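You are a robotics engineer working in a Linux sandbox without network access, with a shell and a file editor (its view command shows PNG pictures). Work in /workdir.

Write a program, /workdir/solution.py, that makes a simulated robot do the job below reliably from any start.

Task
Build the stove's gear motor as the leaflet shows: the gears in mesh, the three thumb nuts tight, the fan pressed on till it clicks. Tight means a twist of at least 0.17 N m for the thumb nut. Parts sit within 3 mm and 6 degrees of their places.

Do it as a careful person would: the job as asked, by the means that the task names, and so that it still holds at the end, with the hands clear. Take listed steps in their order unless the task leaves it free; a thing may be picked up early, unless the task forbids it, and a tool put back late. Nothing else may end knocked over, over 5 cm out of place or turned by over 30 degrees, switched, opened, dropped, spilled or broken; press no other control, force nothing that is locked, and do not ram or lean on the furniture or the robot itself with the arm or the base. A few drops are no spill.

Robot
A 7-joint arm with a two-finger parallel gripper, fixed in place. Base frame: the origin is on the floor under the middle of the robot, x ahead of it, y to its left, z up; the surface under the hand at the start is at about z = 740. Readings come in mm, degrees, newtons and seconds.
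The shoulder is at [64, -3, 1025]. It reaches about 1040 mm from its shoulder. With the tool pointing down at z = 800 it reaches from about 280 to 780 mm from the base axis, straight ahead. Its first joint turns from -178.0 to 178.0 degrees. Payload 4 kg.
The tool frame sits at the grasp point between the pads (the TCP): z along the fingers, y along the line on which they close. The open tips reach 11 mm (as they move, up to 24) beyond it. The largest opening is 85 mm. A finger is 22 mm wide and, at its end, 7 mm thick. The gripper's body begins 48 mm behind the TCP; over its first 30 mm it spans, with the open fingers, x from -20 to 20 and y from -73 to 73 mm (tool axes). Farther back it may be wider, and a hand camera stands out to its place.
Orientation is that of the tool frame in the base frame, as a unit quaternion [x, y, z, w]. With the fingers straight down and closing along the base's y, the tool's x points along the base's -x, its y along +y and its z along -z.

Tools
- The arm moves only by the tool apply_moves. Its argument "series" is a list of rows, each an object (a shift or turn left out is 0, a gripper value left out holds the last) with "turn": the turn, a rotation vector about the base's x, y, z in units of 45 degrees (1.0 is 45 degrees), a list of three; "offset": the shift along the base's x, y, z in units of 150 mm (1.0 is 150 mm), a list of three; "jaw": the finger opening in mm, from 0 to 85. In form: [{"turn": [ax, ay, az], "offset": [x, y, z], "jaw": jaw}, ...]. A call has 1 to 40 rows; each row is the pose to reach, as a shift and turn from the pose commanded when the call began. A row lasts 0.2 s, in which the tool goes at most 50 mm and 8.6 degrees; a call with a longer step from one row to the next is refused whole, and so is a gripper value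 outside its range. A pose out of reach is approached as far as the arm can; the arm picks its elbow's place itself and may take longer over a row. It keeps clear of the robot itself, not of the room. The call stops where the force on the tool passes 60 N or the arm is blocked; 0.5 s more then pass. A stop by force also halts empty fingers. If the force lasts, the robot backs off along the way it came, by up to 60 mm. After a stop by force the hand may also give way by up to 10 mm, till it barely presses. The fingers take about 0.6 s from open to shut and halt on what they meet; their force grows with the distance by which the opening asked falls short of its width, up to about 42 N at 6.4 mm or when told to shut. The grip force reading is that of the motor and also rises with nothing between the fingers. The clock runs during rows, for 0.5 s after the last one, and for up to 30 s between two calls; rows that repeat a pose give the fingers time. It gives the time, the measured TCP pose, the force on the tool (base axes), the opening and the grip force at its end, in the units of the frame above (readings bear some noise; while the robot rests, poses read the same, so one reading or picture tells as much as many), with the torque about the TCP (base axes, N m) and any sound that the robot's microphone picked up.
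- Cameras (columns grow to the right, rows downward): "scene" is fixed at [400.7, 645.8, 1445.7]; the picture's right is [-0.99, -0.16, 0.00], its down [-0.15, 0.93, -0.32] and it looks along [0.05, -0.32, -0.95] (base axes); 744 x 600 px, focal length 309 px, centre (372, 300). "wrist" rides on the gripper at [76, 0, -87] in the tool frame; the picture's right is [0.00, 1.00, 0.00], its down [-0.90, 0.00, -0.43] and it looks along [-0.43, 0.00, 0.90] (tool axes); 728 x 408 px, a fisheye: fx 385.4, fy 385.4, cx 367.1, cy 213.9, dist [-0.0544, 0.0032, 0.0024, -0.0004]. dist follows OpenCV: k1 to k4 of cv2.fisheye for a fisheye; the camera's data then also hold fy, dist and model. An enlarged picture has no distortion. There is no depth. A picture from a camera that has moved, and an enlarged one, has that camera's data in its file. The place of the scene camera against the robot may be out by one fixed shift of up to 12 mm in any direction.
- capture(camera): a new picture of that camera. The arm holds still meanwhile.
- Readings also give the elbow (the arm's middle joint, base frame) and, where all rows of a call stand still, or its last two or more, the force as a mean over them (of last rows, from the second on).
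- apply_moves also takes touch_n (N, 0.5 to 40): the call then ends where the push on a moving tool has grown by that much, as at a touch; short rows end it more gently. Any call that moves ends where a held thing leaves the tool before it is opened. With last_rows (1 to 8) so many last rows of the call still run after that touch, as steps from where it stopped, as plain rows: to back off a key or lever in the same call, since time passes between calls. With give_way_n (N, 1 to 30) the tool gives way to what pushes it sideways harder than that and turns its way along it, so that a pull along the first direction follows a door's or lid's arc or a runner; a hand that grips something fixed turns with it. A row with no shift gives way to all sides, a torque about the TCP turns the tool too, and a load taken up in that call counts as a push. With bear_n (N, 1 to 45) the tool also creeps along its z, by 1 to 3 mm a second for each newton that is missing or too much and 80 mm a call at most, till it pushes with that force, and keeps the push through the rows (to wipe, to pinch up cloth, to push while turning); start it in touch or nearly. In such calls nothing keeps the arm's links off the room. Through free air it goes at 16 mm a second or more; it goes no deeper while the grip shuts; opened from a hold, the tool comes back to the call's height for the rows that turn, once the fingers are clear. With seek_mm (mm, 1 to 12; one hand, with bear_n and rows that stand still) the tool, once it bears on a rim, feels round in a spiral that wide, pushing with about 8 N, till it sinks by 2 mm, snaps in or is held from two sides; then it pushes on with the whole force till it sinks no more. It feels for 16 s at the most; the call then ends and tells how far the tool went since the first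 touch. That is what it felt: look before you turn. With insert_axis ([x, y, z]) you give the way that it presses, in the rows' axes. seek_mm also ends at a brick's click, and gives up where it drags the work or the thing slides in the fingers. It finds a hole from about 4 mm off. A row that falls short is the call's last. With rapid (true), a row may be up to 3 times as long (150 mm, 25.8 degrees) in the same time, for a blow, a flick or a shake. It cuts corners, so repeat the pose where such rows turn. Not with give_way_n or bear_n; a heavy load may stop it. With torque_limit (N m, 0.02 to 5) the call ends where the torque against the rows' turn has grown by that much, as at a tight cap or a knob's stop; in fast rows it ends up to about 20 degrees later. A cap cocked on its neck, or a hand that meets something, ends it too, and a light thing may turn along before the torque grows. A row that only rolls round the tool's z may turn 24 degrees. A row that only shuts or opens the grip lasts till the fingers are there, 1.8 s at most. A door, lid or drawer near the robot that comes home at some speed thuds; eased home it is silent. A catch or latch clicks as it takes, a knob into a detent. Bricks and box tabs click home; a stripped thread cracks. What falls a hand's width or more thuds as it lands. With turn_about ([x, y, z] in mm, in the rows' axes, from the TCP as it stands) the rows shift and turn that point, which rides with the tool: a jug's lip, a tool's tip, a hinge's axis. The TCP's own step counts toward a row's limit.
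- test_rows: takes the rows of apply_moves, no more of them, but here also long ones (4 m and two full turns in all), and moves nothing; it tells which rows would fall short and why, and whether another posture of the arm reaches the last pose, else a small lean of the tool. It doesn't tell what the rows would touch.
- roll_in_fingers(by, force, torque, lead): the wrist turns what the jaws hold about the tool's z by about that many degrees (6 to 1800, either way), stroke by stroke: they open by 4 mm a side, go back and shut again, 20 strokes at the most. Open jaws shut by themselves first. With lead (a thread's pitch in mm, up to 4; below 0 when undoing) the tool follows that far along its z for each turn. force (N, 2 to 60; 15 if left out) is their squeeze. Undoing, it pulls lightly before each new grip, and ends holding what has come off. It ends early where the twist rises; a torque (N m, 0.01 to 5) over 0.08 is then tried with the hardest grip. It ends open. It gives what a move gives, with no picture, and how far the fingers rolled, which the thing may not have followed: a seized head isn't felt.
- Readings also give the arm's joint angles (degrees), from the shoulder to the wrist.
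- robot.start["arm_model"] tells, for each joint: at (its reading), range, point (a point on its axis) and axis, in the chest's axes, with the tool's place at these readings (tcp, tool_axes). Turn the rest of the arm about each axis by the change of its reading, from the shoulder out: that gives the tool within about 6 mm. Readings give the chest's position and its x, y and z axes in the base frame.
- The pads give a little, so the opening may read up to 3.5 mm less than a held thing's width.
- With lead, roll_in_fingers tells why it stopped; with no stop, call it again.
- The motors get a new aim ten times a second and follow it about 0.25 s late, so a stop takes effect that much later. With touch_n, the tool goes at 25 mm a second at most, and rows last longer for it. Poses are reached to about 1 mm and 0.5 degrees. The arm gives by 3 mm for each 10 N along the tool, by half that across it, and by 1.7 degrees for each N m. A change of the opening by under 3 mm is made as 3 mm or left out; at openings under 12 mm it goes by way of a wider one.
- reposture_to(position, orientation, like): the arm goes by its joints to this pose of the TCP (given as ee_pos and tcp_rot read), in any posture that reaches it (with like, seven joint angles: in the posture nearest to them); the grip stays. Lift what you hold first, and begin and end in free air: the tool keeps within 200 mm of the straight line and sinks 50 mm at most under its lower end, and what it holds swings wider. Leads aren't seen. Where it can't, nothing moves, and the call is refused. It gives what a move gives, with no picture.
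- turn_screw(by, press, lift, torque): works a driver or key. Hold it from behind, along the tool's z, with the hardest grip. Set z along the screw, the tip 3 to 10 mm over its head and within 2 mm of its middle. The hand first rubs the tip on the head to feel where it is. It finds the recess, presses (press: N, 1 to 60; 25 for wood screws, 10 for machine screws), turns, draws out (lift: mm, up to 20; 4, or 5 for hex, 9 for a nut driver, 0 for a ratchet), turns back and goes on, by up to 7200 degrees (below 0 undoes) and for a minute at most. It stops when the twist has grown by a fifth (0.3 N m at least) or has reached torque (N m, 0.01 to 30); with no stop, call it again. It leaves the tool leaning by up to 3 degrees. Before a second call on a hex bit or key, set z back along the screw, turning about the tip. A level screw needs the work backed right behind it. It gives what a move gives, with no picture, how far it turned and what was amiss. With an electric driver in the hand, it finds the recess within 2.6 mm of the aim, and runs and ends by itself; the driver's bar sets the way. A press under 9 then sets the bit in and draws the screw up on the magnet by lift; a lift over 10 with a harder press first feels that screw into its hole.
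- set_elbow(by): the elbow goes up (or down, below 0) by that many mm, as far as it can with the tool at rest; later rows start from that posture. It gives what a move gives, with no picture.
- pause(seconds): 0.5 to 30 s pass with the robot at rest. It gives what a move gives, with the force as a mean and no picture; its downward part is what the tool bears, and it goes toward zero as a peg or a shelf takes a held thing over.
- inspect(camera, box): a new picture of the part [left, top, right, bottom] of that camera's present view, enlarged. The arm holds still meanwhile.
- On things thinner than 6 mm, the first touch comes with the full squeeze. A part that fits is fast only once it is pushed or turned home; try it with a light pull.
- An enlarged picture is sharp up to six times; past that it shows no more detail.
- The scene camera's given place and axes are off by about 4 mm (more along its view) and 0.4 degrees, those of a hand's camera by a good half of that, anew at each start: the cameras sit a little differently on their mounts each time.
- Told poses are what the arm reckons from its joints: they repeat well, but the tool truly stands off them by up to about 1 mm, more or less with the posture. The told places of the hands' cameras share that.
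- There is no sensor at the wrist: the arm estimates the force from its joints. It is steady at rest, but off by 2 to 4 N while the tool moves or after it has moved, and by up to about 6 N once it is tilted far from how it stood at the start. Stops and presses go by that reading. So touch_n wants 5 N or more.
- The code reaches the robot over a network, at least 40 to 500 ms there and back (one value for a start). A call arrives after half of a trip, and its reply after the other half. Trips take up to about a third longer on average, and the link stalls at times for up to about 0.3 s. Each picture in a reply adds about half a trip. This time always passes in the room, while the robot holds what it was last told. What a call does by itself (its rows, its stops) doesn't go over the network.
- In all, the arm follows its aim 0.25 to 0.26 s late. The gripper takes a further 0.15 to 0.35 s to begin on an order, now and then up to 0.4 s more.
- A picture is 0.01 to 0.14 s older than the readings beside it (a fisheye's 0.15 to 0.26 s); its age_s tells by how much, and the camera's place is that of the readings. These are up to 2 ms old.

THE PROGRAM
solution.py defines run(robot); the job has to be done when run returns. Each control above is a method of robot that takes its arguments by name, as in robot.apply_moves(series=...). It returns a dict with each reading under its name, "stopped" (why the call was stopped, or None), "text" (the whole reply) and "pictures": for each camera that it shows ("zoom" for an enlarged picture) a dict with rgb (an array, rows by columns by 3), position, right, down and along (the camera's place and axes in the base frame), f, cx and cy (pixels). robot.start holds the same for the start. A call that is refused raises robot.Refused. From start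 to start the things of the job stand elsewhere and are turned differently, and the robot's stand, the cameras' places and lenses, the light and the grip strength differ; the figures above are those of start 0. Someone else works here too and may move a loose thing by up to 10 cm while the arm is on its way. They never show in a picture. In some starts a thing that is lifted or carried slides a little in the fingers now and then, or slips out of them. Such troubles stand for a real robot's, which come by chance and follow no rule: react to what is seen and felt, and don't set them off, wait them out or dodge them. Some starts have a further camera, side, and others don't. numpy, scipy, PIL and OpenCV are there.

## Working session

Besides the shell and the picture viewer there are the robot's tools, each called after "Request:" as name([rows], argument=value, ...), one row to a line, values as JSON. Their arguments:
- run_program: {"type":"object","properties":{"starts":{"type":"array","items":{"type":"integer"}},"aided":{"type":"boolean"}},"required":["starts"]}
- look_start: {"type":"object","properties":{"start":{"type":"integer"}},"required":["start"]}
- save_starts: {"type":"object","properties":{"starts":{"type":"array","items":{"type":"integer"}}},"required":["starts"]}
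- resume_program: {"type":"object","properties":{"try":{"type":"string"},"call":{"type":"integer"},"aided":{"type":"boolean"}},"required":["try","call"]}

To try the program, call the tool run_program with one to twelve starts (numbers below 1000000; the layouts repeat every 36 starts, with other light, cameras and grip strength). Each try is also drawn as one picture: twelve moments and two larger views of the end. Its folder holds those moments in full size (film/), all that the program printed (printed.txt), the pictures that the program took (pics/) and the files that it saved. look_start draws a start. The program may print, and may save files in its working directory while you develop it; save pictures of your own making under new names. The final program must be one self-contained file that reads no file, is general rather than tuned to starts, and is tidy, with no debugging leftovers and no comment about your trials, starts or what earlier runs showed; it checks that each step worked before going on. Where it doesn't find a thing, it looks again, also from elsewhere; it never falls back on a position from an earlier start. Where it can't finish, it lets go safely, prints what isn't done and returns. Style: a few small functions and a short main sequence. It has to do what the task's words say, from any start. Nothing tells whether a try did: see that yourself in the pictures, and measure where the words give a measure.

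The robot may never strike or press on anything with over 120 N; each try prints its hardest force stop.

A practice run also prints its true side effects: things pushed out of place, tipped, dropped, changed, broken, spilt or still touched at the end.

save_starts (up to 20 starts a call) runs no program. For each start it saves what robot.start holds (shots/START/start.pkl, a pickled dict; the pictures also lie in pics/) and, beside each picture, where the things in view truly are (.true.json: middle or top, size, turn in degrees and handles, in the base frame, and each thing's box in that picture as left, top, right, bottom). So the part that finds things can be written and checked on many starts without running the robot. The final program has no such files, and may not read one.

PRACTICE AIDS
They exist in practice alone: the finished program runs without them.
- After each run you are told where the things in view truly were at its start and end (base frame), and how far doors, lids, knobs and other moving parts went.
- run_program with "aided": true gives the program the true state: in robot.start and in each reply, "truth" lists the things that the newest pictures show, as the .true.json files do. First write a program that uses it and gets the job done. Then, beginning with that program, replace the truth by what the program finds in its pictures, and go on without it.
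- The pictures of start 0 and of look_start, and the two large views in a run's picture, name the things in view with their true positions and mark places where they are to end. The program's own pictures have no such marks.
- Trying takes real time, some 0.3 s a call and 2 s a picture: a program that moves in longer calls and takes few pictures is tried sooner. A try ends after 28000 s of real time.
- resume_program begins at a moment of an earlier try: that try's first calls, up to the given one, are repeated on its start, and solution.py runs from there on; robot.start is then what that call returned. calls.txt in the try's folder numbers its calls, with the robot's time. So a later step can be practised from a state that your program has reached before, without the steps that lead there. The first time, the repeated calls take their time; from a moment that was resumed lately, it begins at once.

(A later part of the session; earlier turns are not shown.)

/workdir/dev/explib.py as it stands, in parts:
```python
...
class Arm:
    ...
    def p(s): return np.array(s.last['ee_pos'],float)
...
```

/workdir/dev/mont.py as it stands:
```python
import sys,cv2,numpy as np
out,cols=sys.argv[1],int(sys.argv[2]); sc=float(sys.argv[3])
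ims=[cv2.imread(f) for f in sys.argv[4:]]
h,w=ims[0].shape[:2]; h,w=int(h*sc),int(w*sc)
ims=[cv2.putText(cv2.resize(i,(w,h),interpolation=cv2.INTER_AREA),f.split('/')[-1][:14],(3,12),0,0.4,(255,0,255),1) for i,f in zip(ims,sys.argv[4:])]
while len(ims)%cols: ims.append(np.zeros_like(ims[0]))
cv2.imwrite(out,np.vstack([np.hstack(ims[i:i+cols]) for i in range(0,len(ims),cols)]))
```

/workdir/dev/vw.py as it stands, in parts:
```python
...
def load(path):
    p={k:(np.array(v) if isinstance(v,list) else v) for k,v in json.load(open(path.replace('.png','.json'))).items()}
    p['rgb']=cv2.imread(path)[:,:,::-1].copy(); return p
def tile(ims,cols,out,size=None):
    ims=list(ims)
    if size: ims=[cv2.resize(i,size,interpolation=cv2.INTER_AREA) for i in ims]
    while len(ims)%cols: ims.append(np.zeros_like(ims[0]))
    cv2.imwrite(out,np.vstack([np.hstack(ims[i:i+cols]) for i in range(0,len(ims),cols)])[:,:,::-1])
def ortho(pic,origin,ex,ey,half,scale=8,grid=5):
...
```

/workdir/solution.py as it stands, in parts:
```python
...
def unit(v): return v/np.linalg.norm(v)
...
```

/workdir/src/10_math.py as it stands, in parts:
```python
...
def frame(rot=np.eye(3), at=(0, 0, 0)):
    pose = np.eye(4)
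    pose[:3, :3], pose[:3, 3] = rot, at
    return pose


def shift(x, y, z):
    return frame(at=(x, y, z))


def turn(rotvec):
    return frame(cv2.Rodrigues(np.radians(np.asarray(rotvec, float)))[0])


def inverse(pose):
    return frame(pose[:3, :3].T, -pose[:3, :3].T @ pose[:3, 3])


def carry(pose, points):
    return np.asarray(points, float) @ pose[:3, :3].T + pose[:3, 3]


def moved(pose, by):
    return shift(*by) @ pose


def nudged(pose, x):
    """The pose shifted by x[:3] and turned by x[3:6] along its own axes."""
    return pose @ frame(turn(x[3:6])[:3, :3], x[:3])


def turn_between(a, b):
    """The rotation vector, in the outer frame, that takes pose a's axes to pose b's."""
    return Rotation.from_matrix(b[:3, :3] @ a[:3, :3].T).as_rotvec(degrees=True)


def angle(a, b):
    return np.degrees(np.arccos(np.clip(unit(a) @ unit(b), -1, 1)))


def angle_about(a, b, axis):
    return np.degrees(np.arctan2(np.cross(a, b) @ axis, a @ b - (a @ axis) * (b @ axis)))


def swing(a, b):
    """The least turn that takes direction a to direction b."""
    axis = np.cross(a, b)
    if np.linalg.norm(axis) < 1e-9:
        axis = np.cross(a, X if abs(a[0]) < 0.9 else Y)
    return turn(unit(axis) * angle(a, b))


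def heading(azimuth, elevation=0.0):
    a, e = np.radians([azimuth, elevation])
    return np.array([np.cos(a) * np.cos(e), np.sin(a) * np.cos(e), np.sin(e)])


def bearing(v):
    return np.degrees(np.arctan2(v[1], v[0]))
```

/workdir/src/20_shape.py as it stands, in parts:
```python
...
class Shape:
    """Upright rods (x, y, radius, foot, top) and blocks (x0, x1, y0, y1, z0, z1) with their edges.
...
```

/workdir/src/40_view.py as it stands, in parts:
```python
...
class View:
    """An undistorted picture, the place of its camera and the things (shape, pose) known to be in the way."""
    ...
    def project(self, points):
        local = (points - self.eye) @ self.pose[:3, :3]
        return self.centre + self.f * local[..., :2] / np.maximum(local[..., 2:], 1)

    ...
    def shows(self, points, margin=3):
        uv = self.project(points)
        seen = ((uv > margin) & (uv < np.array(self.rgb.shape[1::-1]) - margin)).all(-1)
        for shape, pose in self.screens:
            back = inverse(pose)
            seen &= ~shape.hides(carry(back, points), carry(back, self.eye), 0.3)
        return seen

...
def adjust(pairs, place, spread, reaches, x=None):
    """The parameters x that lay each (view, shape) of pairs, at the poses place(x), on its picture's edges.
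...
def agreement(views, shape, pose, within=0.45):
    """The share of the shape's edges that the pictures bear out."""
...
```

```bash
cd /workdir; R=$(ls -d runs/*start24|tail -1); head -12 $R/printed.txt;  python3 dev/mont.py view/a.png 2 1 $(ls $R/pics/*wrist.png | tail -2)
```

```text
[ 0. 11.  0. 85.  0. 85.  0.] [ 2. 10.  2. 85.  0. 85.  0.] [ 0.2  0.5 -0.5] 8.7
every row is in reach ['stopped', 'text', 'every row is in reach', 'pictures']
would fall short: row 1 (row 1: joint 6 at its end (1 is at the shoulder); short by 75.0 mm and 10.0 degrees; no clear posture reaches the last pose from here; it does with the tool turned by [15.0, 0.0, 0.0] degrees about the base axes) ['stopped', 'text', 'would fall short', 'pictures']
would fall short: row 1 (row 1: the arm would meet the robot's body; short by 265.0 mm and 34.0 degrees; no clear posture reaches the last pose from here) ['stopped', 'text', 'would fall short', 'pictures']
0.2 [ 0.  -0.2  0.1] [0.4, 1.4, -0.1] 10.1
0.2 [0. 0. 0.] [0.4, 1.4, 0.0] 10.9
0.5 [ 0.6 -0.9  0.1] [0.3, 1.4, 0.0] 11.8
-0.5 [-0.5  1.1 -0.4] [0.7, 1.0, -0.1] 12.7
-0.3 [ 0.  -0.1  0. ] [0.7, 1.0, 0.0] 13.6
1 [ 0.6 -0.9  0.1] [0.9, 1.0, 0.2] 14.5
-1 [-0.7  0.8  0. ] [0.6, 0.3, 0.5] 15.3
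[499.6 199.  900.9] [0.985, 0.171, 0.003, 0.0] [-0.1, 1.5, -1.7]
```

View /workdir/view/a.png

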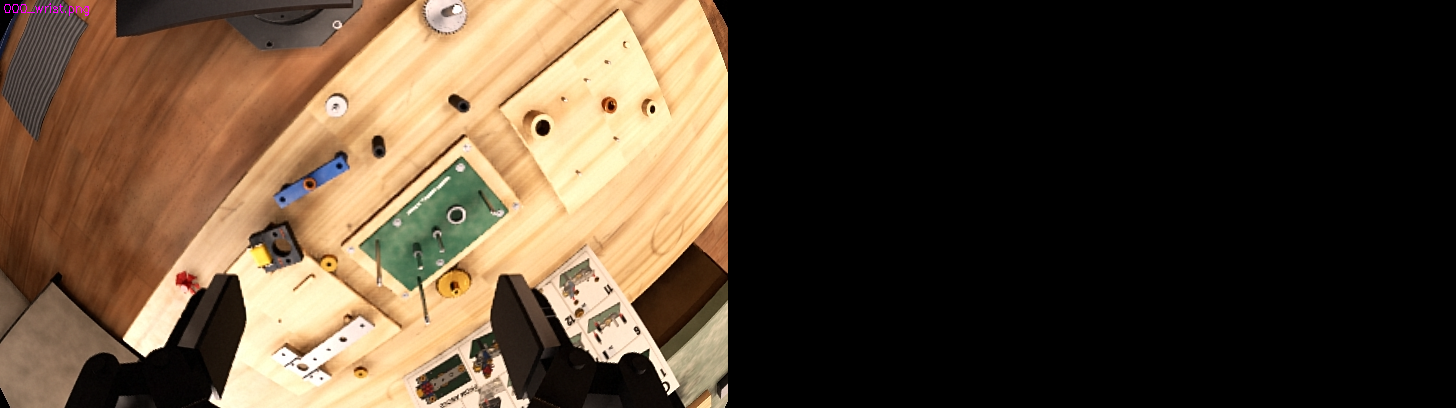

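```bash
cd /workdir
cat > src/50_spot.py <<'E'

# ---------------------------------------------------------------- finding the base

def plan_view(view, image, origin, size, step, height):
    """The image laid flat at that height: size (x, y) cells from the origin frame's corner. Also where it shows."""
    grid = np.stack(np.meshgrid(np.arange(size[0]) * step, np.arange(size[1]) * step, [0.0], indexing="ij"), -1)[:, :, 0]
    points = carry(origin, grid)
    points[..., 2] = height
    seen = view.shows(points.reshape(-1, 3)).reshape(size)
    return cv2.remap(image, view.project(points).astype(np.float32), None, cv2.INTER_LINEAR) * seen, seen


def spot_base(view):
    """Roughly where a green plate in a wooden frame lies, and how well the picture bears that out."""
    r, g, b = np.moveaxis(cv2.GaussianBlur(view.rgb, (0, 0), 0.8) + np.float32(6), 2, 0)
    green, wood = (g > 1.08 * r) & (g > b), (r > g) & (g > 1.05 * b) | (r > 250)
    corner, step, best = shift(-400, -1000, 0), 4, (0, None)
    green, wood = (plan_view(view, mask.astype(np.float32), corner, (350, 500), step, PLATE)[0] for mask in (green, wood))
    offsets = np.stack(np.meshgrid(*[np.arange(-34, 35) * step] * 2, indexing="ij"), -1)
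    for yaw in range(0, 180, 4):
        along, across = np.moveaxis(abs(offsets @ turn(Z * yaw)[:2, :2]), 2, 0)
        inner, outer = (along < 92) & (across < 54), (along < 116) & (across < 72)
        inside, around = (cv2.filter2D(image, -1, (kernel / kernel.sum()).astype(np.float32))
                          for image, kernel in ((green, inner), (wood, outer & ~inner)))
        score = inside * around
        i, j = np.unravel_index(score.argmax(), score.shape)
        if score[i, j] > best[0]:
            middle = carry(corner, (i * step, j * step, PLATE))
            best = score[i, j], shift(*middle) @ turn(Z * yaw)
    return best

E
cat > dev/t2.py <<'E'
exec(open('dev/cal.py').read()); PLATE=762
exec(open('src/50_spot.py').read())
import pickle
pts=[];out=[]
for s in range(40):
    d=pickle.load(open(f'shots/{s}/start.pkl','rb')); v=View(d['pictures']['scene'])
    sc,P=spot_base(v)
    th={}
    for c in ('scene','wrist'):
        for t in json.load(open(f'shots/{s}/pics/000_{c}.true.json'))['things']: th[(t['name'],tuple(t['centre']))]=t
    tp=[t for t in th.values() if t['name']=='top plate'][0]
    if carry(inverse(P),tp['centre'])[0]<0: P=P@turn(Z*180)
    T=frame(turn(Z*tp['yaw'])[:3,:3],P[:3,3])
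    print(s,round(sc,2),np.round(P[:2,3]),'r',round(np.hypot(P[0,3]-60,P[1,3])),'yaw',round(bearing(P[:3,0])),'rel',round(bearing(P[:3,0])-tp['yaw']),'tp',np.round(carry(inverse(P),tp['centre'])[:2]),'rob',np.round(carry(inverse(P),[60,0,0])[:2]),'studr',[int(np.hypot(*(carry(P,q)[:2]-[60,0]))) for q in((69,44,0),(69,-44,0),(-80,0,0))]) if s<36 and s%2==0 or sc<.5 else 0
    pts+=[(t['name'],*carry(inverse(P),t['centre'])[:2]) for t in th.values()]
    if s in(1,6,7,13,19,21,28,33):
        O=P@shift(-600,-350,0); out.append(np.dstack([plan_view(v,v.rgb[...,c],O,(480,280),2.5,745)[0] for c in range(3)]).transpose(1,0,2)[::-1].astype('u1'))
for n in sorted(set(p[0] for p in pts)):
    a=np.array([p[1:] for p in pts if p[0]==n]); print(n,a.min(0).round(),a.max(0).round())
tile(out,2,'view/a.png')
E
time python3 dev/t2.py
```

```text
0 0.86 [460. 332.] r 520 yaw -44 rel 1 tp [264. 124.] rob [ -57. -517.] studr [574, 489, 517]
2 0.81 [464. 320.] r 515 yaw -44 rel 1 tp [263.  48.] rob [ -68. -511.] studr [571, 486, 510]
4 0.78 [ 396. -400.] r 522 yaw -136 rel 8 tp [316.  76.] rob [ -36. -521.] studr [574, 488, 522]
6 0.57 [504. 324.] r 550 yaw -44 rel 2 tp [314. -18.] rob [ -94. -541.] studr [607, 523, 541]
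8 0.77 [532. 264.] r 541 yaw -44 rel 0 tp [264.  38.] rob [-156. -518.] studr [605, 524, 523]
10 0.71 [576. 284.] r 589 yaw -44 rel 10 tp [288. 107.] rob [-174. -563.] studr [653, 572, 570]
12 0.73 [564. 292.] r 582 yaw -44 rel -6 tp [258.  91.] rob [-160. -560.] studr [645, 564, 565]
14 0.83 [532. 332.] r 577 yaw -44 rel 4 tp [304.  94.] rob [-109. -567.] studr [636, 552, 567]
16 0.73 [564.  12.] r 504 yaw -92 rel -3 tp [267.  47.] rob [  30. -503.] studr [548, 460, 515]
18 0.82 [316. 480.] r 544 yaw -44 rel -5 tp [318.  75.] rob [ 149. -523.] studr [572, 485, 571]
20 0.83 [416. 376.] r 518 yaw -44 rel 1 tp [286.  42.] rob [   5. -518.] studr [565, 478, 524]
22 0.66 [480. 408.] r 586 yaw -48 rel -4 tp [242.  53.] rob [  22. -585.] studr [630, 543, 593]
24 0.79 [468. 336.] r 529 yaw -44 rel 1 tp [271.  33.] rob [ -60. -525.] studr [583, 498, 525]
26 0.77 [564. 232.] r 555 yaw -44 rel 0 tp [294.  35.] rob [-201. -517.] studr [622, 544, 531]
28 0.75 [564. 204.] r 544 yaw -92 rel -7 tp [243.  65.] rob [ 221. -497.] studr [561, 477, 580]
30 0.8 [472. 328.] r 527 yaw -44 rel 2 tp [318.  89.] rob [ -69. -522.] studr [582, 497, 522]
32 0.77 [ 392. -456.] r 564 yaw -136 rel 3 tp [267.  92.] rob [ -78. -559.] studr [620, 535, 558]
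34 0.75 [572. 288.] r 587 yaw -44 rel 1 tp [264.  45.] rob [-168. -563.] studr [651, 570, 569]
bearing bridge [  -9. -213.] [504. 142.]
brass gear [-471. -226.] [ 43. 193.]
cooling fan [ 123. -222.] [509.  69.]
flanged bush [-476. -223.] [-123.  145.]
motor coil [ -98. -218.] [496. 129.]
motor rotor [-452. -232.] [124. 136.]
nylon gear [-485. -216.] [119. 144.]
output gear [-466. -210.] [-67. 224.]
parts board [290. -44.] [319.  59.]
peg board [-339. -100.] [-256.   30.]
spacer sleeve [-466. -234.] [ 21. 153.]
thumb nut [  45. -243.] [506. 142.]
top plate [242. -18.] [326. 133.]
real	0m31.139s
user	0m35.633s
sys	0m0.683s
```

View /workdir/view/a.png

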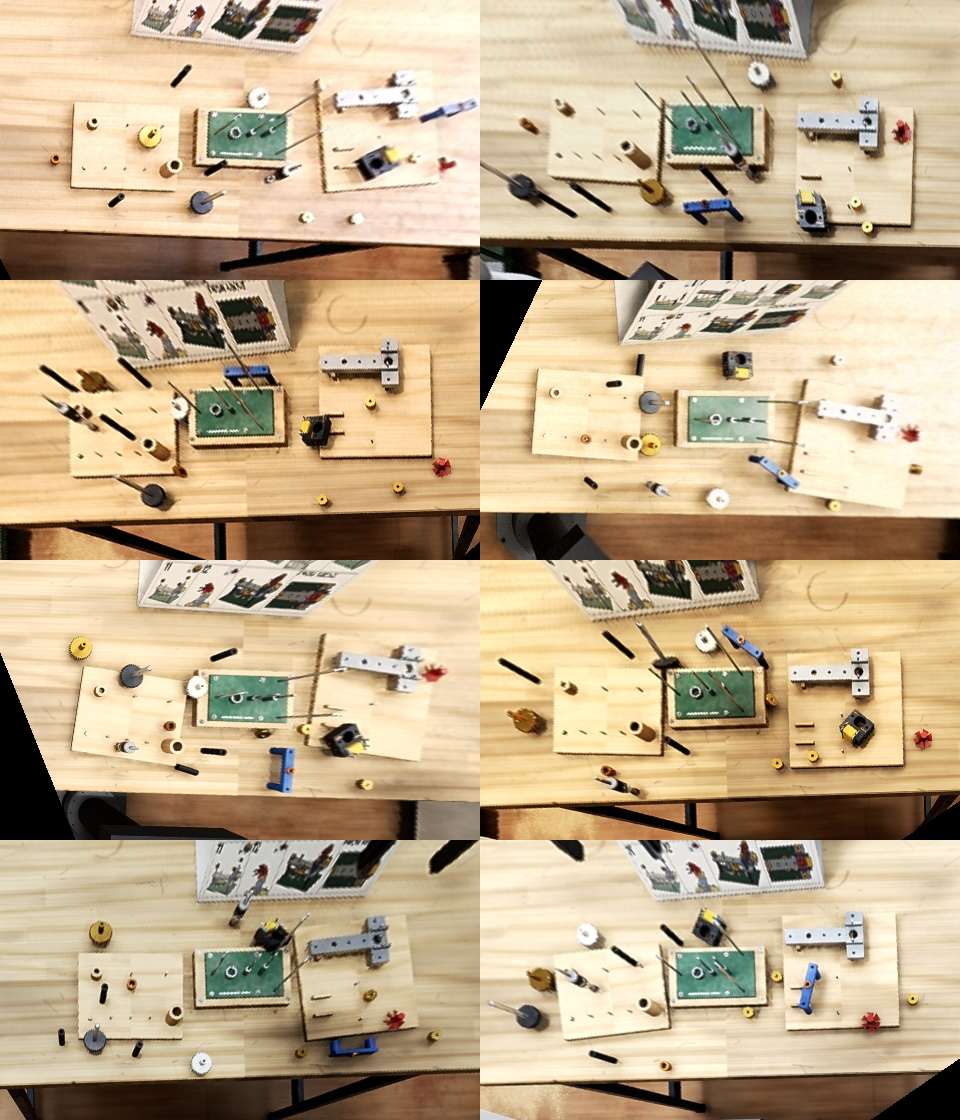

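```bash
cd /workdir
cat > src/30_models.py <<'E'

# ---------------------------------------------------------------- the things

PLATE = TABLE + 22
STUDS = [(-44, 0, 67), (105, 44, 102), (105, -44, 102)]
BASE = Shape(
    rods=[(0, 0, 12.8, 0, 9.1), (36, 0, 5.8, 0, 15.3), (72, 0, 5.8, 0, 24.3), (36, 0, 2.85, 15.3, 56.6),
          (72, 0, 2.85, 24.3, 56.6), *[(x, y, 2.85, 0, top - 0.7) for x, y, top in STUDS]],
    blocks=[(-57.4, 129.8, -55.6, 55.6, -5, 0)],
    rings=[(0, 0, 9.4, 9.1), *[(x, y, 5.6, 2.4) for x in (-46, 65.6) for y in (-46, 46)]], pitch=2)
BASE_MIDDLE = 36.0

E
cat > src/60_arm.py <<'E'

# ---------------------------------------------------------------- the arm

SHOULDER, UPPER_ARM, FOREARM, HAND = np.array([60.0, 0, 1025]), 420.8, 314.4, 309.5
REACH = 724
TOOL_DOWN = turn(X * 180)
CAMERA = frame(np.column_stack([Y, np.cross(unit(np.array([-0.431, 0, 0.9024])), Y), unit(np.array([-0.431, 0, 0.9024]))]),
               (76, 0, -87))


class Trouble(Exception):
    """A step did not work."""


def finger_tip(jaw):
    return np.sqrt(57 ** 2 - (jaw / 2 - 5.2) ** 2) - 32.4


def fingers(jaw):
    """Blocks round the two fingers at that opening, in the tool frame."""
    y, tip = jaw / 2, finger_tip(jaw)
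    one = np.array([(-11, 11, y, y + 8, tip - 8, tip), (-11, 11, y, y + 13, tip - 40, tip - 8),
                    (-17, 17, y, y + 32, tip - 58, tip - 40), (-20, 20, 0, 42 + y * 0.8, -118, tip - 56)])
    return np.vstack([one, one[:, [0, 1, 3, 2, 4, 5]] * (1, 1, -1, -1, 1, 1)])


def posture(pose):
    """The joint angles, elbow up, that reach a pose with ease, or None."""
    z = pose[:3, 2]
    wrist = pose[:3, 3] - HAND * z - SHOULDER
    span = np.linalg.norm(wrist)
    if not 275 < span < REACH + 0.1 or np.hypot(*wrist[:2]) < 170:
        return None
    azimuth = bearing(wrist)
    bend = np.arccos((span ** 2 - UPPER_ARM ** 2 - FOREARM ** 2) / (2 * UPPER_ARM * FOREARM))
    lean = angle(wrist, Z) - np.degrees(np.arctan2(FOREARM * np.sin(bend), UPPER_ARM + FOREARM * np.cos(bend)))
    forearm = heading(azimuth, 90 - lean - np.degrees(bend))
    hinge = unit(np.cross(forearm, z))
    joints = np.array([azimuth, lean, 0, np.degrees(bend), angle_about(heading(azimuth + 90), hinge, -forearm),
                       angle(forearm, z), angle_about(hinge, -pose[:3, 1], -z)])
    return joints if 14 < joints[5] < 112 and abs(joints[4]) < 100 and abs(joints[6]) < 160 else None


def to_swept(pose, roll):
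    """A pose as the wrist's bearing, radius and height, the tool's lean and its twist (the one nearest to roll)."""
    wrist = pose[:3, 3] - HAND * pose[:3, 2] - SHOULDER
    local = turn(-Z * bearing(wrist)) @ pose
    lean = swing(-Z, local[:3, 2])
    twist = bearing((inverse(lean) @ local)[:3, 0])
    return np.array([bearing(wrist), np.hypot(*wrist[:2]), wrist[2], *turn_between(np.eye(4), lean)[:2],
                     roll + (twist - roll + 180) % 360 - 180])


def from_swept(s):
    radius = min(s[1], np.sqrt(REACH ** 2 - s[2] ** 2))
    pose = turn(Z * s[0]) @ turn((s[3], s[4], 0)) @ turn(Z * s[5]) @ TOOL_DOWN
    return moved(pose, SHOULDER + heading(s[0]) * radius + Z * s[2] + HAND * pose[:3, 2])


def between(a, b, share):
    pose = turn(turn_between(a, b) * share) @ a
    pose[:3, 3] = a[:3, 3] + share * (b[:3, 3] - a[:3, 3])
    return pose


def paced(path, mm, degrees):
    """Poses along the path, at most so far apart, that ease in and out."""
    cost = [max(np.linalg.norm(b[:3, 3] - a[:3, 3]) / mm, np.linalg.norm(turn_between(a, b)) / degrees) + 1e-6
            for a, b in zip(path, path[1:])]
    marks = np.r_[0, np.cumsum(cost)]
    steps = np.r_[0.3, 0.7, np.ones(int(max(0, np.ceil(marks[-1] - 2)))), 0.7, 0.3] if marks[-1] > 0.5 else np.ones(1)
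    places = np.interp(np.cumsum(steps) / steps.sum() * marks[-1], marks, np.arange(len(path)))
    return [between(path[i], path[i + 1], p - i) for p in places for i in [min(int(p), len(path) - 2)]]


class Arm:
    """The robot's controls in terms of poses, with the latest readings."""

    def __init__(self, robot):
        self.robot, self.reply, self.mount = robot, robot.start, np.eye(4)
        self.lens = robot.start["pictures"]["wrist"]

    @property
    def pose(self):
        return frame(Rotation.from_quat(self.reply["tcp_rot"]).as_matrix(), self.reply["ee_pos"])

    @property
    def jaw(self):
        return self.reply["grip_width"]

    def call(self, control, **arguments):
        self.reply = getattr(self.robot, control)(**arguments)
        return self.reply

    def rows(self, poses, jaw=None, **options):
        """Goes through the poses, one to a row. Tells why it stopped early, if it did."""
        for first in range(0, len(poses), 40):
            now = self.pose
            series = [{"offset": ((pose[:3, 3] - now[:3, 3]) / 150).tolist(), "turn": (turn_between(now, pose) / 45).tolist(),
                       **({} if jaw is None else {"jaw": float(np.clip(jaw, 0, 85))})} for pose in poses[first:first + 40]]
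            if self.call("apply_moves", series=series, **options)["stopped"]:
                return self.reply["stopped"]
        return None

    def go(self, *path, mm=40, degrees=7.5, **options):
        return self.rows(paced([self.pose, *path], mm, degrees), **options)

    def trim(self, goal, within=0.35):
        """Takes up the play in the joints."""
        for _ in range(4):
            if np.linalg.norm(goal[:3, 3] - self.pose[:3, 3]) < within:
                break
            self.rows([goal] * 2)

    def travel(self, goal, lift_needed, jaw=None):
        """Up, round the shoulder and down to the goal; lift_needed(pose) tells how much too low a pose is."""
        joints = posture(goal)
        if joints is None:
            raise Trouble("a pose is out of reach")
        start, end = to_swept(self.pose, self.reply["joint angles"][6]), to_swept(goal, joints[6])
        swept = np.linspace(start, end, 25)
        for _ in range(2):
            lifts = [max(0.0, lift_needed(from_swept(s))) for s in swept]
            swept[:, 2] += ndimage.uniform_filter1d(ndimage.maximum_filter1d(lifts, 5), 3)
        path = [from_swept(s) for s in (*np.linspace(start, swept[0], 4)[1:], *swept[1:], *np.linspace(swept[-1], end, 4)[1:])]
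        stopped = self.go(*path, jaw=jaw)
        if stopped or np.linalg.norm(self.pose[:3, 3] - goal[:3, 3]) > 8:
            raise Trouble(f"the arm did not get there ({stopped})")
        self.trim(goal, 1.0)

    def picture(self, point, half, screens=()):
        """An enlarged hand-camera picture of what lies within half (mm) of the point."""
        local = carry(inverse(self.pose @ CAMERA), point)
        slant = np.radians(angle(local, Z))
        centre = (self.lens["cx"], self.lens["cy"]) + self.lens["f"] * slant * (1 + self.lens["dist"][0] * slant ** 2) * unit(local[:2])
        size = np.array(self.lens["rgb"].shape[1::-1])
        radius = min(self.lens["f"] * np.arctan(half / np.linalg.norm(local)), size[1] / 2)
        centre = centre.clip(radius, size - radius)
        box = [int(v) for v in (*(centre - radius), *(centre + radius))]
        view = View(self.robot.inspect(camera="wrist", box=box)["pictures"]["zoom"], self.mount, screens)
        view.tool = self.pose
        view.screens.append((Shape(blocks=fingers(self.jaw), pitch=50), self.pose))
        return view


def viewpoint(point, direction, distance, rolls=(0, 25, -25, 50, -50, 80, -80, 120, -120, 180)):
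    """Reachable tool poses from which the hand camera, that far away in that direction, looks at the point."""
    flat = unit((point - SHOULDER) * (1, 1, 0)) if direction[2] > 0.99 else unit(direction * (1, 1, 0))
    right = unit(np.cross(flat, Z))
    camera = frame(np.column_stack([right, np.cross(-direction, right), -direction]), point + direction * distance)
    poses = (camera @ turn(Z * roll) @ inverse(CAMERA) for roll in rolls)
    return [pose for pose in poses if posture(pose) is not None]

E
cat > dev/d1.py <<'E'
import pickle
def low(pose): return 925+ (0 if np.hypot(*(pose[:2,3]-(60,0)))<620 else 60)-pose[2,3]
def run(robot):
    arm=Arm(robot); data={'truth':robot.start['truth'],'survey':[],'close':[],'cal':[]}
    sc=View(robot.start['pictures']['scene'])
    score,base=spot_base(sc)
    if carry(inverse(base),SHOULDER)[1]>0: base=base@turn(Z*180)
    mid=base[:3,3]; az=bearing(mid-SHOULDER)
    home=moved(turn(Z*az)@TOOL_DOWN,SHOULDER*(1,1,0)+heading(az)*430+Z*1040)
    arm.call('reposture_to',position=home[:3,3].tolist(),orientation=Rotation.from_matrix(home[:3,:3]).as_quat().tolist(),like=posture(home).tolist())
    if SOLID:
        C=sc.eye; a=bearing(C-SHOULDER); r=np.hypot(*(C-SHOULDER)[:2]); z=C[2]-260
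        P=lambda a:moved(turn(Z*a)@TOOL_DOWN,SHOULDER*(1,1,0)+heading(a)*r+Z*z)
        arm.travel(P(a-20),low); print(arm.go(P(a),mm=8,touch_n=8),arm.reply['ee_pos'],C,arm.reply['wrist_force']); arm.travel(home,low)
    for d,el,dist in ((0,72,310),(100,55,300),(-100,55,300),(165,50,300)):
        for pose in viewpoint(mid+Z*30,heading(az+d,el),dist)[:1]:
            arm.travel(pose,low); data['cal'].append(arm.picture(mid+Z*30,115))
    for x in (-400,-135,135,400):
        for k in range(12):
            p=carry(base,(x*(1-.03*k),-60-12*k,-20)); poses=viewpoint(p,Z,400,(0,20,-20))
            if poses: break
        else: print('none',x); continue
        eye=p+Z*400
        pose=[q for q in viewpoint(p,Z,400,range(-60,61,5))]; pose=min(pose,key=lambda q:abs(q[:3,1]@base[:3,1]))
        arm.travel(pose,low)
        for tx in (-400,-135,135,400):
            if abs(tx-x)<300 and (tx==x or abs(x)<200 or abs(tx)<200):
                for ty in (-135,95):
                    data['survey'].append(arm.picture(carry(base,(tx,ty,-10)),165))
    if CLOSE:
        for t in sorted(robot.start['truth'],key=lambda t:bearing(t['centre'])):
            if 'board' in t['name']: continue
            c=np.array(t['centre']); a=bearing(c-SHOULDER); vs=[]
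            for d,el in ((0,70),(110,42),(-110,42),(180,30)):
                for pose in [q for q in viewpoint(c,heading(a+d,el),260) if carry(inverse(base),q[:3,3])[1]<150 and q[2,3]>835][:1]:
                    try: arm.travel(pose,low); vs.append(arm.picture(c,max(t['size'])*.6+8))
                    except Trouble as e: print(e,t['name'],d,arm.reply['joint angles'],posture(pose))
            data['close'].append((t,vs))
    def plain(v):
        d=dict(v.__dict__); d['screens']=None; d['rgb']=cv2.imencode('.png',v.rgb)[1]; d['blurs']={}; return d
    data['cal']=[plain(v) for v in data['cal']]; data['survey']=[plain(v) for v in data['survey']]; data['close']=[(t,[plain(v) for v in vs]) for t,vs in data['close']]; data['base']=base
    pickle.dump(data,open('data.pkl','wb')); print(arm.reply['time'],arm.reply['joint angles'])
E
cat src/[1-6]*.py dev/d1.py > solution.py; echo "SOLID=True; CLOSE=True" >> solution.py
```

```text
(no output)
```

Request:
run_program(starts=[24], aided=true)

```text
start 24: the program ran to its end; ended at 354 s after 136 calls; force stops 0; side effects: none; picture: runs/010_start24/film.png
truly, at the start (base frame, mm): flanged bush middle [266.0, 580.0, 759.0], turned -11.0 degrees; output gear middle [172.0, 330.0, 781.0], turned -56.0 degrees; brass gear middle [561.0, 371.0, 758.0], turned -82.0 degrees; nylon gear middle [108.0, 397.0, 753.0], turned 142.0 degrees; spacer sleeve middle [344.0, 250.0, 765.0], turned 77.0 degrees; spacer sleeve middle [80.0, 502.0, 765.0], turned -137.0 degrees; spacer sleeve middle [286.0, 348.0, 765.0], turned -120.0 degrees; motor rotor middle [288.0, 201.0, 780.0], turned 102.0 degrees; top plate middle [686.0, 172.0, 775.0], turned -45.0 degrees; motor coil middle [489.0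, 105.0, 769.0], turned -68.0 degrees; bearing bridge middle [389.0, 164.0, 759.0], turned 31.0 degrees; thumb nut middle [776.0, -73.0, 747.0], turned -145.0 degrees; thumb nut middle [524.0, 181.0, 747.0], turned 107.0 degrees; thumb nut middle [771.0, 226.0, 747.0], turned 90.0 degrees; cooling fan middle [578.0, -69.0, 750.0], turned 18.0 degrees
truly, at the end (base frame, mm): flanged bush middle [266.0, 580.0, 759.0], turned -11.0 degrees; output gear middle [172.0, 330.0, 781.0], turned -56.0 degrees; nylon gear middle [108.0, 397.0, 753.0], turned 142.0 degrees; spacer sleeve middle [344.0, 250.0, 765.0], turned 77.0 degrees; spacer sleeve middle [80.0, 502.0, 765.0], turned -137.0 degrees; spacer sleeve middle [286.0, 348.0, 765.0], turned -120.0 degrees; motor rotor middle [288.0, 201.0, 780.0], turned 102.0 degrees; top plate middle [686.0, 172.0, 775.0], turned -45.0 degrees; motor coil middle [489.0, 105.0, 769.0], turned -68.0 degrees; bearing bridge middle [389.0, 164.0, 759.0], turned 31.0 degrees; thumb nut middle [776.0, -73.0, 747.0], turned -145.0 degrees; thumb nut middle [524.0, 181.0, 747.0], turned 107.0 degrees; cooling fan middle [578.0, -69.0, 750.0], turned 18.0 degrees; peg board middle [280.0, 575.0, 761.0], turned -48.0 degrees
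None [56.3, 495.0, 1027.9] [  55.9  495.  1287.5] [0.3, 0.5, 0.0]
353.8 [58.3, 34.0, -7.6, 96.0, -22.7, 54.0, -72.9]
```

```bash
cd /workdir; R=$(ls -d runs/*start24|tail -1); ls $R; python3 dev/mont.py view/a.png 6 0.33 $(ls $R/pics/*zoom.png | head -24)
```

```text
calls.txt
data.pkl
film
film.png
pics
printed.txt
solution.py
```

View /workdir/view/a.png

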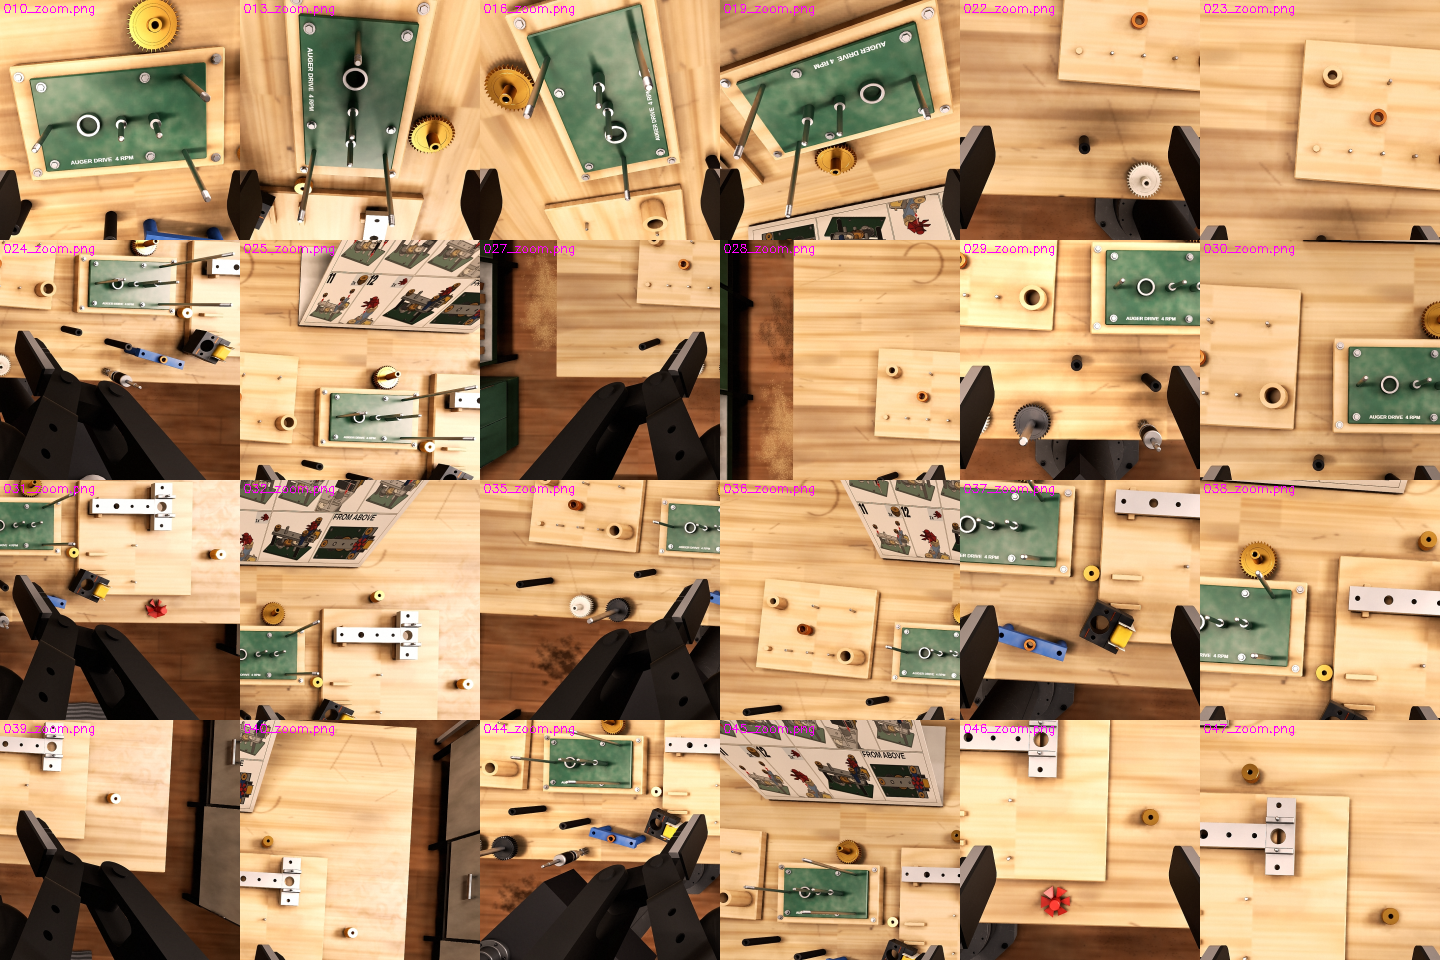

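```bash
cd /workdir
cat >> src/50_spot.py <<'E'

def calibrate(views, base):
    """The base's pose and the hand camera's true seat on its mount, from pictures taken all round the base."""
    def place(x):
        return [view.pose @ inverse(moved(nudged(view.told, x[6:12]), play)) @ nudged(base, x[:6])
                for view, play in zip(views, x[12:].reshape(-1, 3))]

    spread = [8, 8, 1, 0.15, 0.15, 4, 2.5, 2.5, 2.5, 0.25, 0.25, 0.25] + [0.3] * (3 * len(views))
    x = adjust([(view, BASE) for view in views], place, spread, (7, 6, 5, 4, 3, 2.5, 2, 1.5, 1, 1, 0.7, 0.5, 0.5))
    mount = nudged(np.eye(4), x[6:12])
    for view in views:
        view.pose = view.told @ mount
    return nudged(base, x[:6]), mount

E
cat > dev/ds.py <<'E'
exec(open('dev/cal.py').read())
for f in sorted(glob.glob('src/[3-6]*.py')): exec(open(f).read())
import pickle,time
def mk(d):
    v=View.__new__(View); v.__dict__.update(d); v.rgb=cv2.imdecode(d['rgb'],1); v.blurs={}; v.screens=[(Shape(blocks=fingers(85),pitch=50),v.tool)]; return v
def dataset(run):
    D=pickle.load(open(f'runs/{run}/data.pkl','rb'))
    D['cal']=[mk(v) for v in D['cal']]; D['survey']=[mk(v) for v in D['survey']]; D['close']=[(t,[mk(v) for v in vs]) for t,vs in D['close']]
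    _,b=spot_base(D['cal'][0])
    if b[:3,0]@D['base'][:3,0]<0: b=b@turn(Z*180)
    D['base'],D['mount']=calibrate(D['cal'],b@shift(-BASE_MIDDLE,0,0))
    for v in D['survey']+[v for t,vs in D['close'] for v in vs]: v.pose=v.told@D['mount']
    return D
def pic(v): return dict(position=v.eye,right=v.pose[:3,0],down=v.pose[:3,1],along=v.pose[:3,2],f=v.f,cx=v.centre[0]+.5,cy=v.centre[1]+.5,rgb=v.rgb)
E
cat > dev/c4.py <<'E'
exec(open('dev/ds.py').read())
D=dataset('010_start24'); print(D['base'].round(3),D['mount'].round(4),[agreement([v],BASE,D['base']) for v in D['cal']])
C={t['name']:(t,vs) for t,vs in D['close']}
def top(name,z,half,sc,i=0):
    t,vs=C[name]; ex=heading(t['yaw']); print(name,t,len(vs)); return ortho(pic(vs[i]),[*t['centre'][:2],z],ex,np.cross(Z,ex),half,sc,5)
a=top('top plate',772,(100,60),7); b=top('bearing bridge',777,(20,60),7); c=top('cooling fan',748,(28,60),7)
cv2.imwrite('view/a.png',np.hstack([a,b,c])[:,:,::-1])
E
time python3 dev/c4.py
```

```text
[[ 7.04000e-01  7.11000e-01  0.00000e+00  4.35414e+02]
 [-7.11000e-01  7.04000e-01 -0.00000e+00  3.56852e+02]
 [-1.00000e-03  0.00000e+00  1.00000e+00  7.62240e+02]
 [ 0.00000e+00  0.00000e+00  0.00000e+00  1.00000e+00]] [[ 1.0000e+00 -1.5000e-03  9.0000e-04 -3.3510e-01]
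 [ 1.5000e-03  1.0000e+00  1.9000e-03 -1.9857e+00]
 [-9.0000e-04 -1.9000e-03  1.0000e+00  3.9220e-01]
 [ 0.0000e+00  0.0000e+00  0.0000e+00  1.0000e+00]] [np.float64(0.7612549141595042), np.float64(0.7727391476469283), np.float64(0.7171175998727783), np.float64(0.7627588494030401)]
top plate {'name': 'top plate', 'centre': [686.0, 172.0, 775.0], 'size': [186.0, 110.0, 22.0], 'yaw': -45.0, 'tilt': 0, 'foot_top_z': [764.0, 786.0]} 3
bearing bridge {'name': 'bearing bridge', 'centre': [389.0, 164.0, 759.0], 'size': [20.0, 106.0, 39.0], 'yaw': 31.0, 'tilt': 0, 'foot_top_z': [740.0, 779.0]} 3
cooling fan {'name': 'cooling fan', 'centre': [578.0, -69.0, 750.0], 'size': [45.0, 47.0, 20.0], 'yaw': 18.0, 'tilt': 0, 'foot_top_z': [740.0, 760.0]} 3
real	0m3.188s
user	0m3.624s
sys	0m0.375s
```

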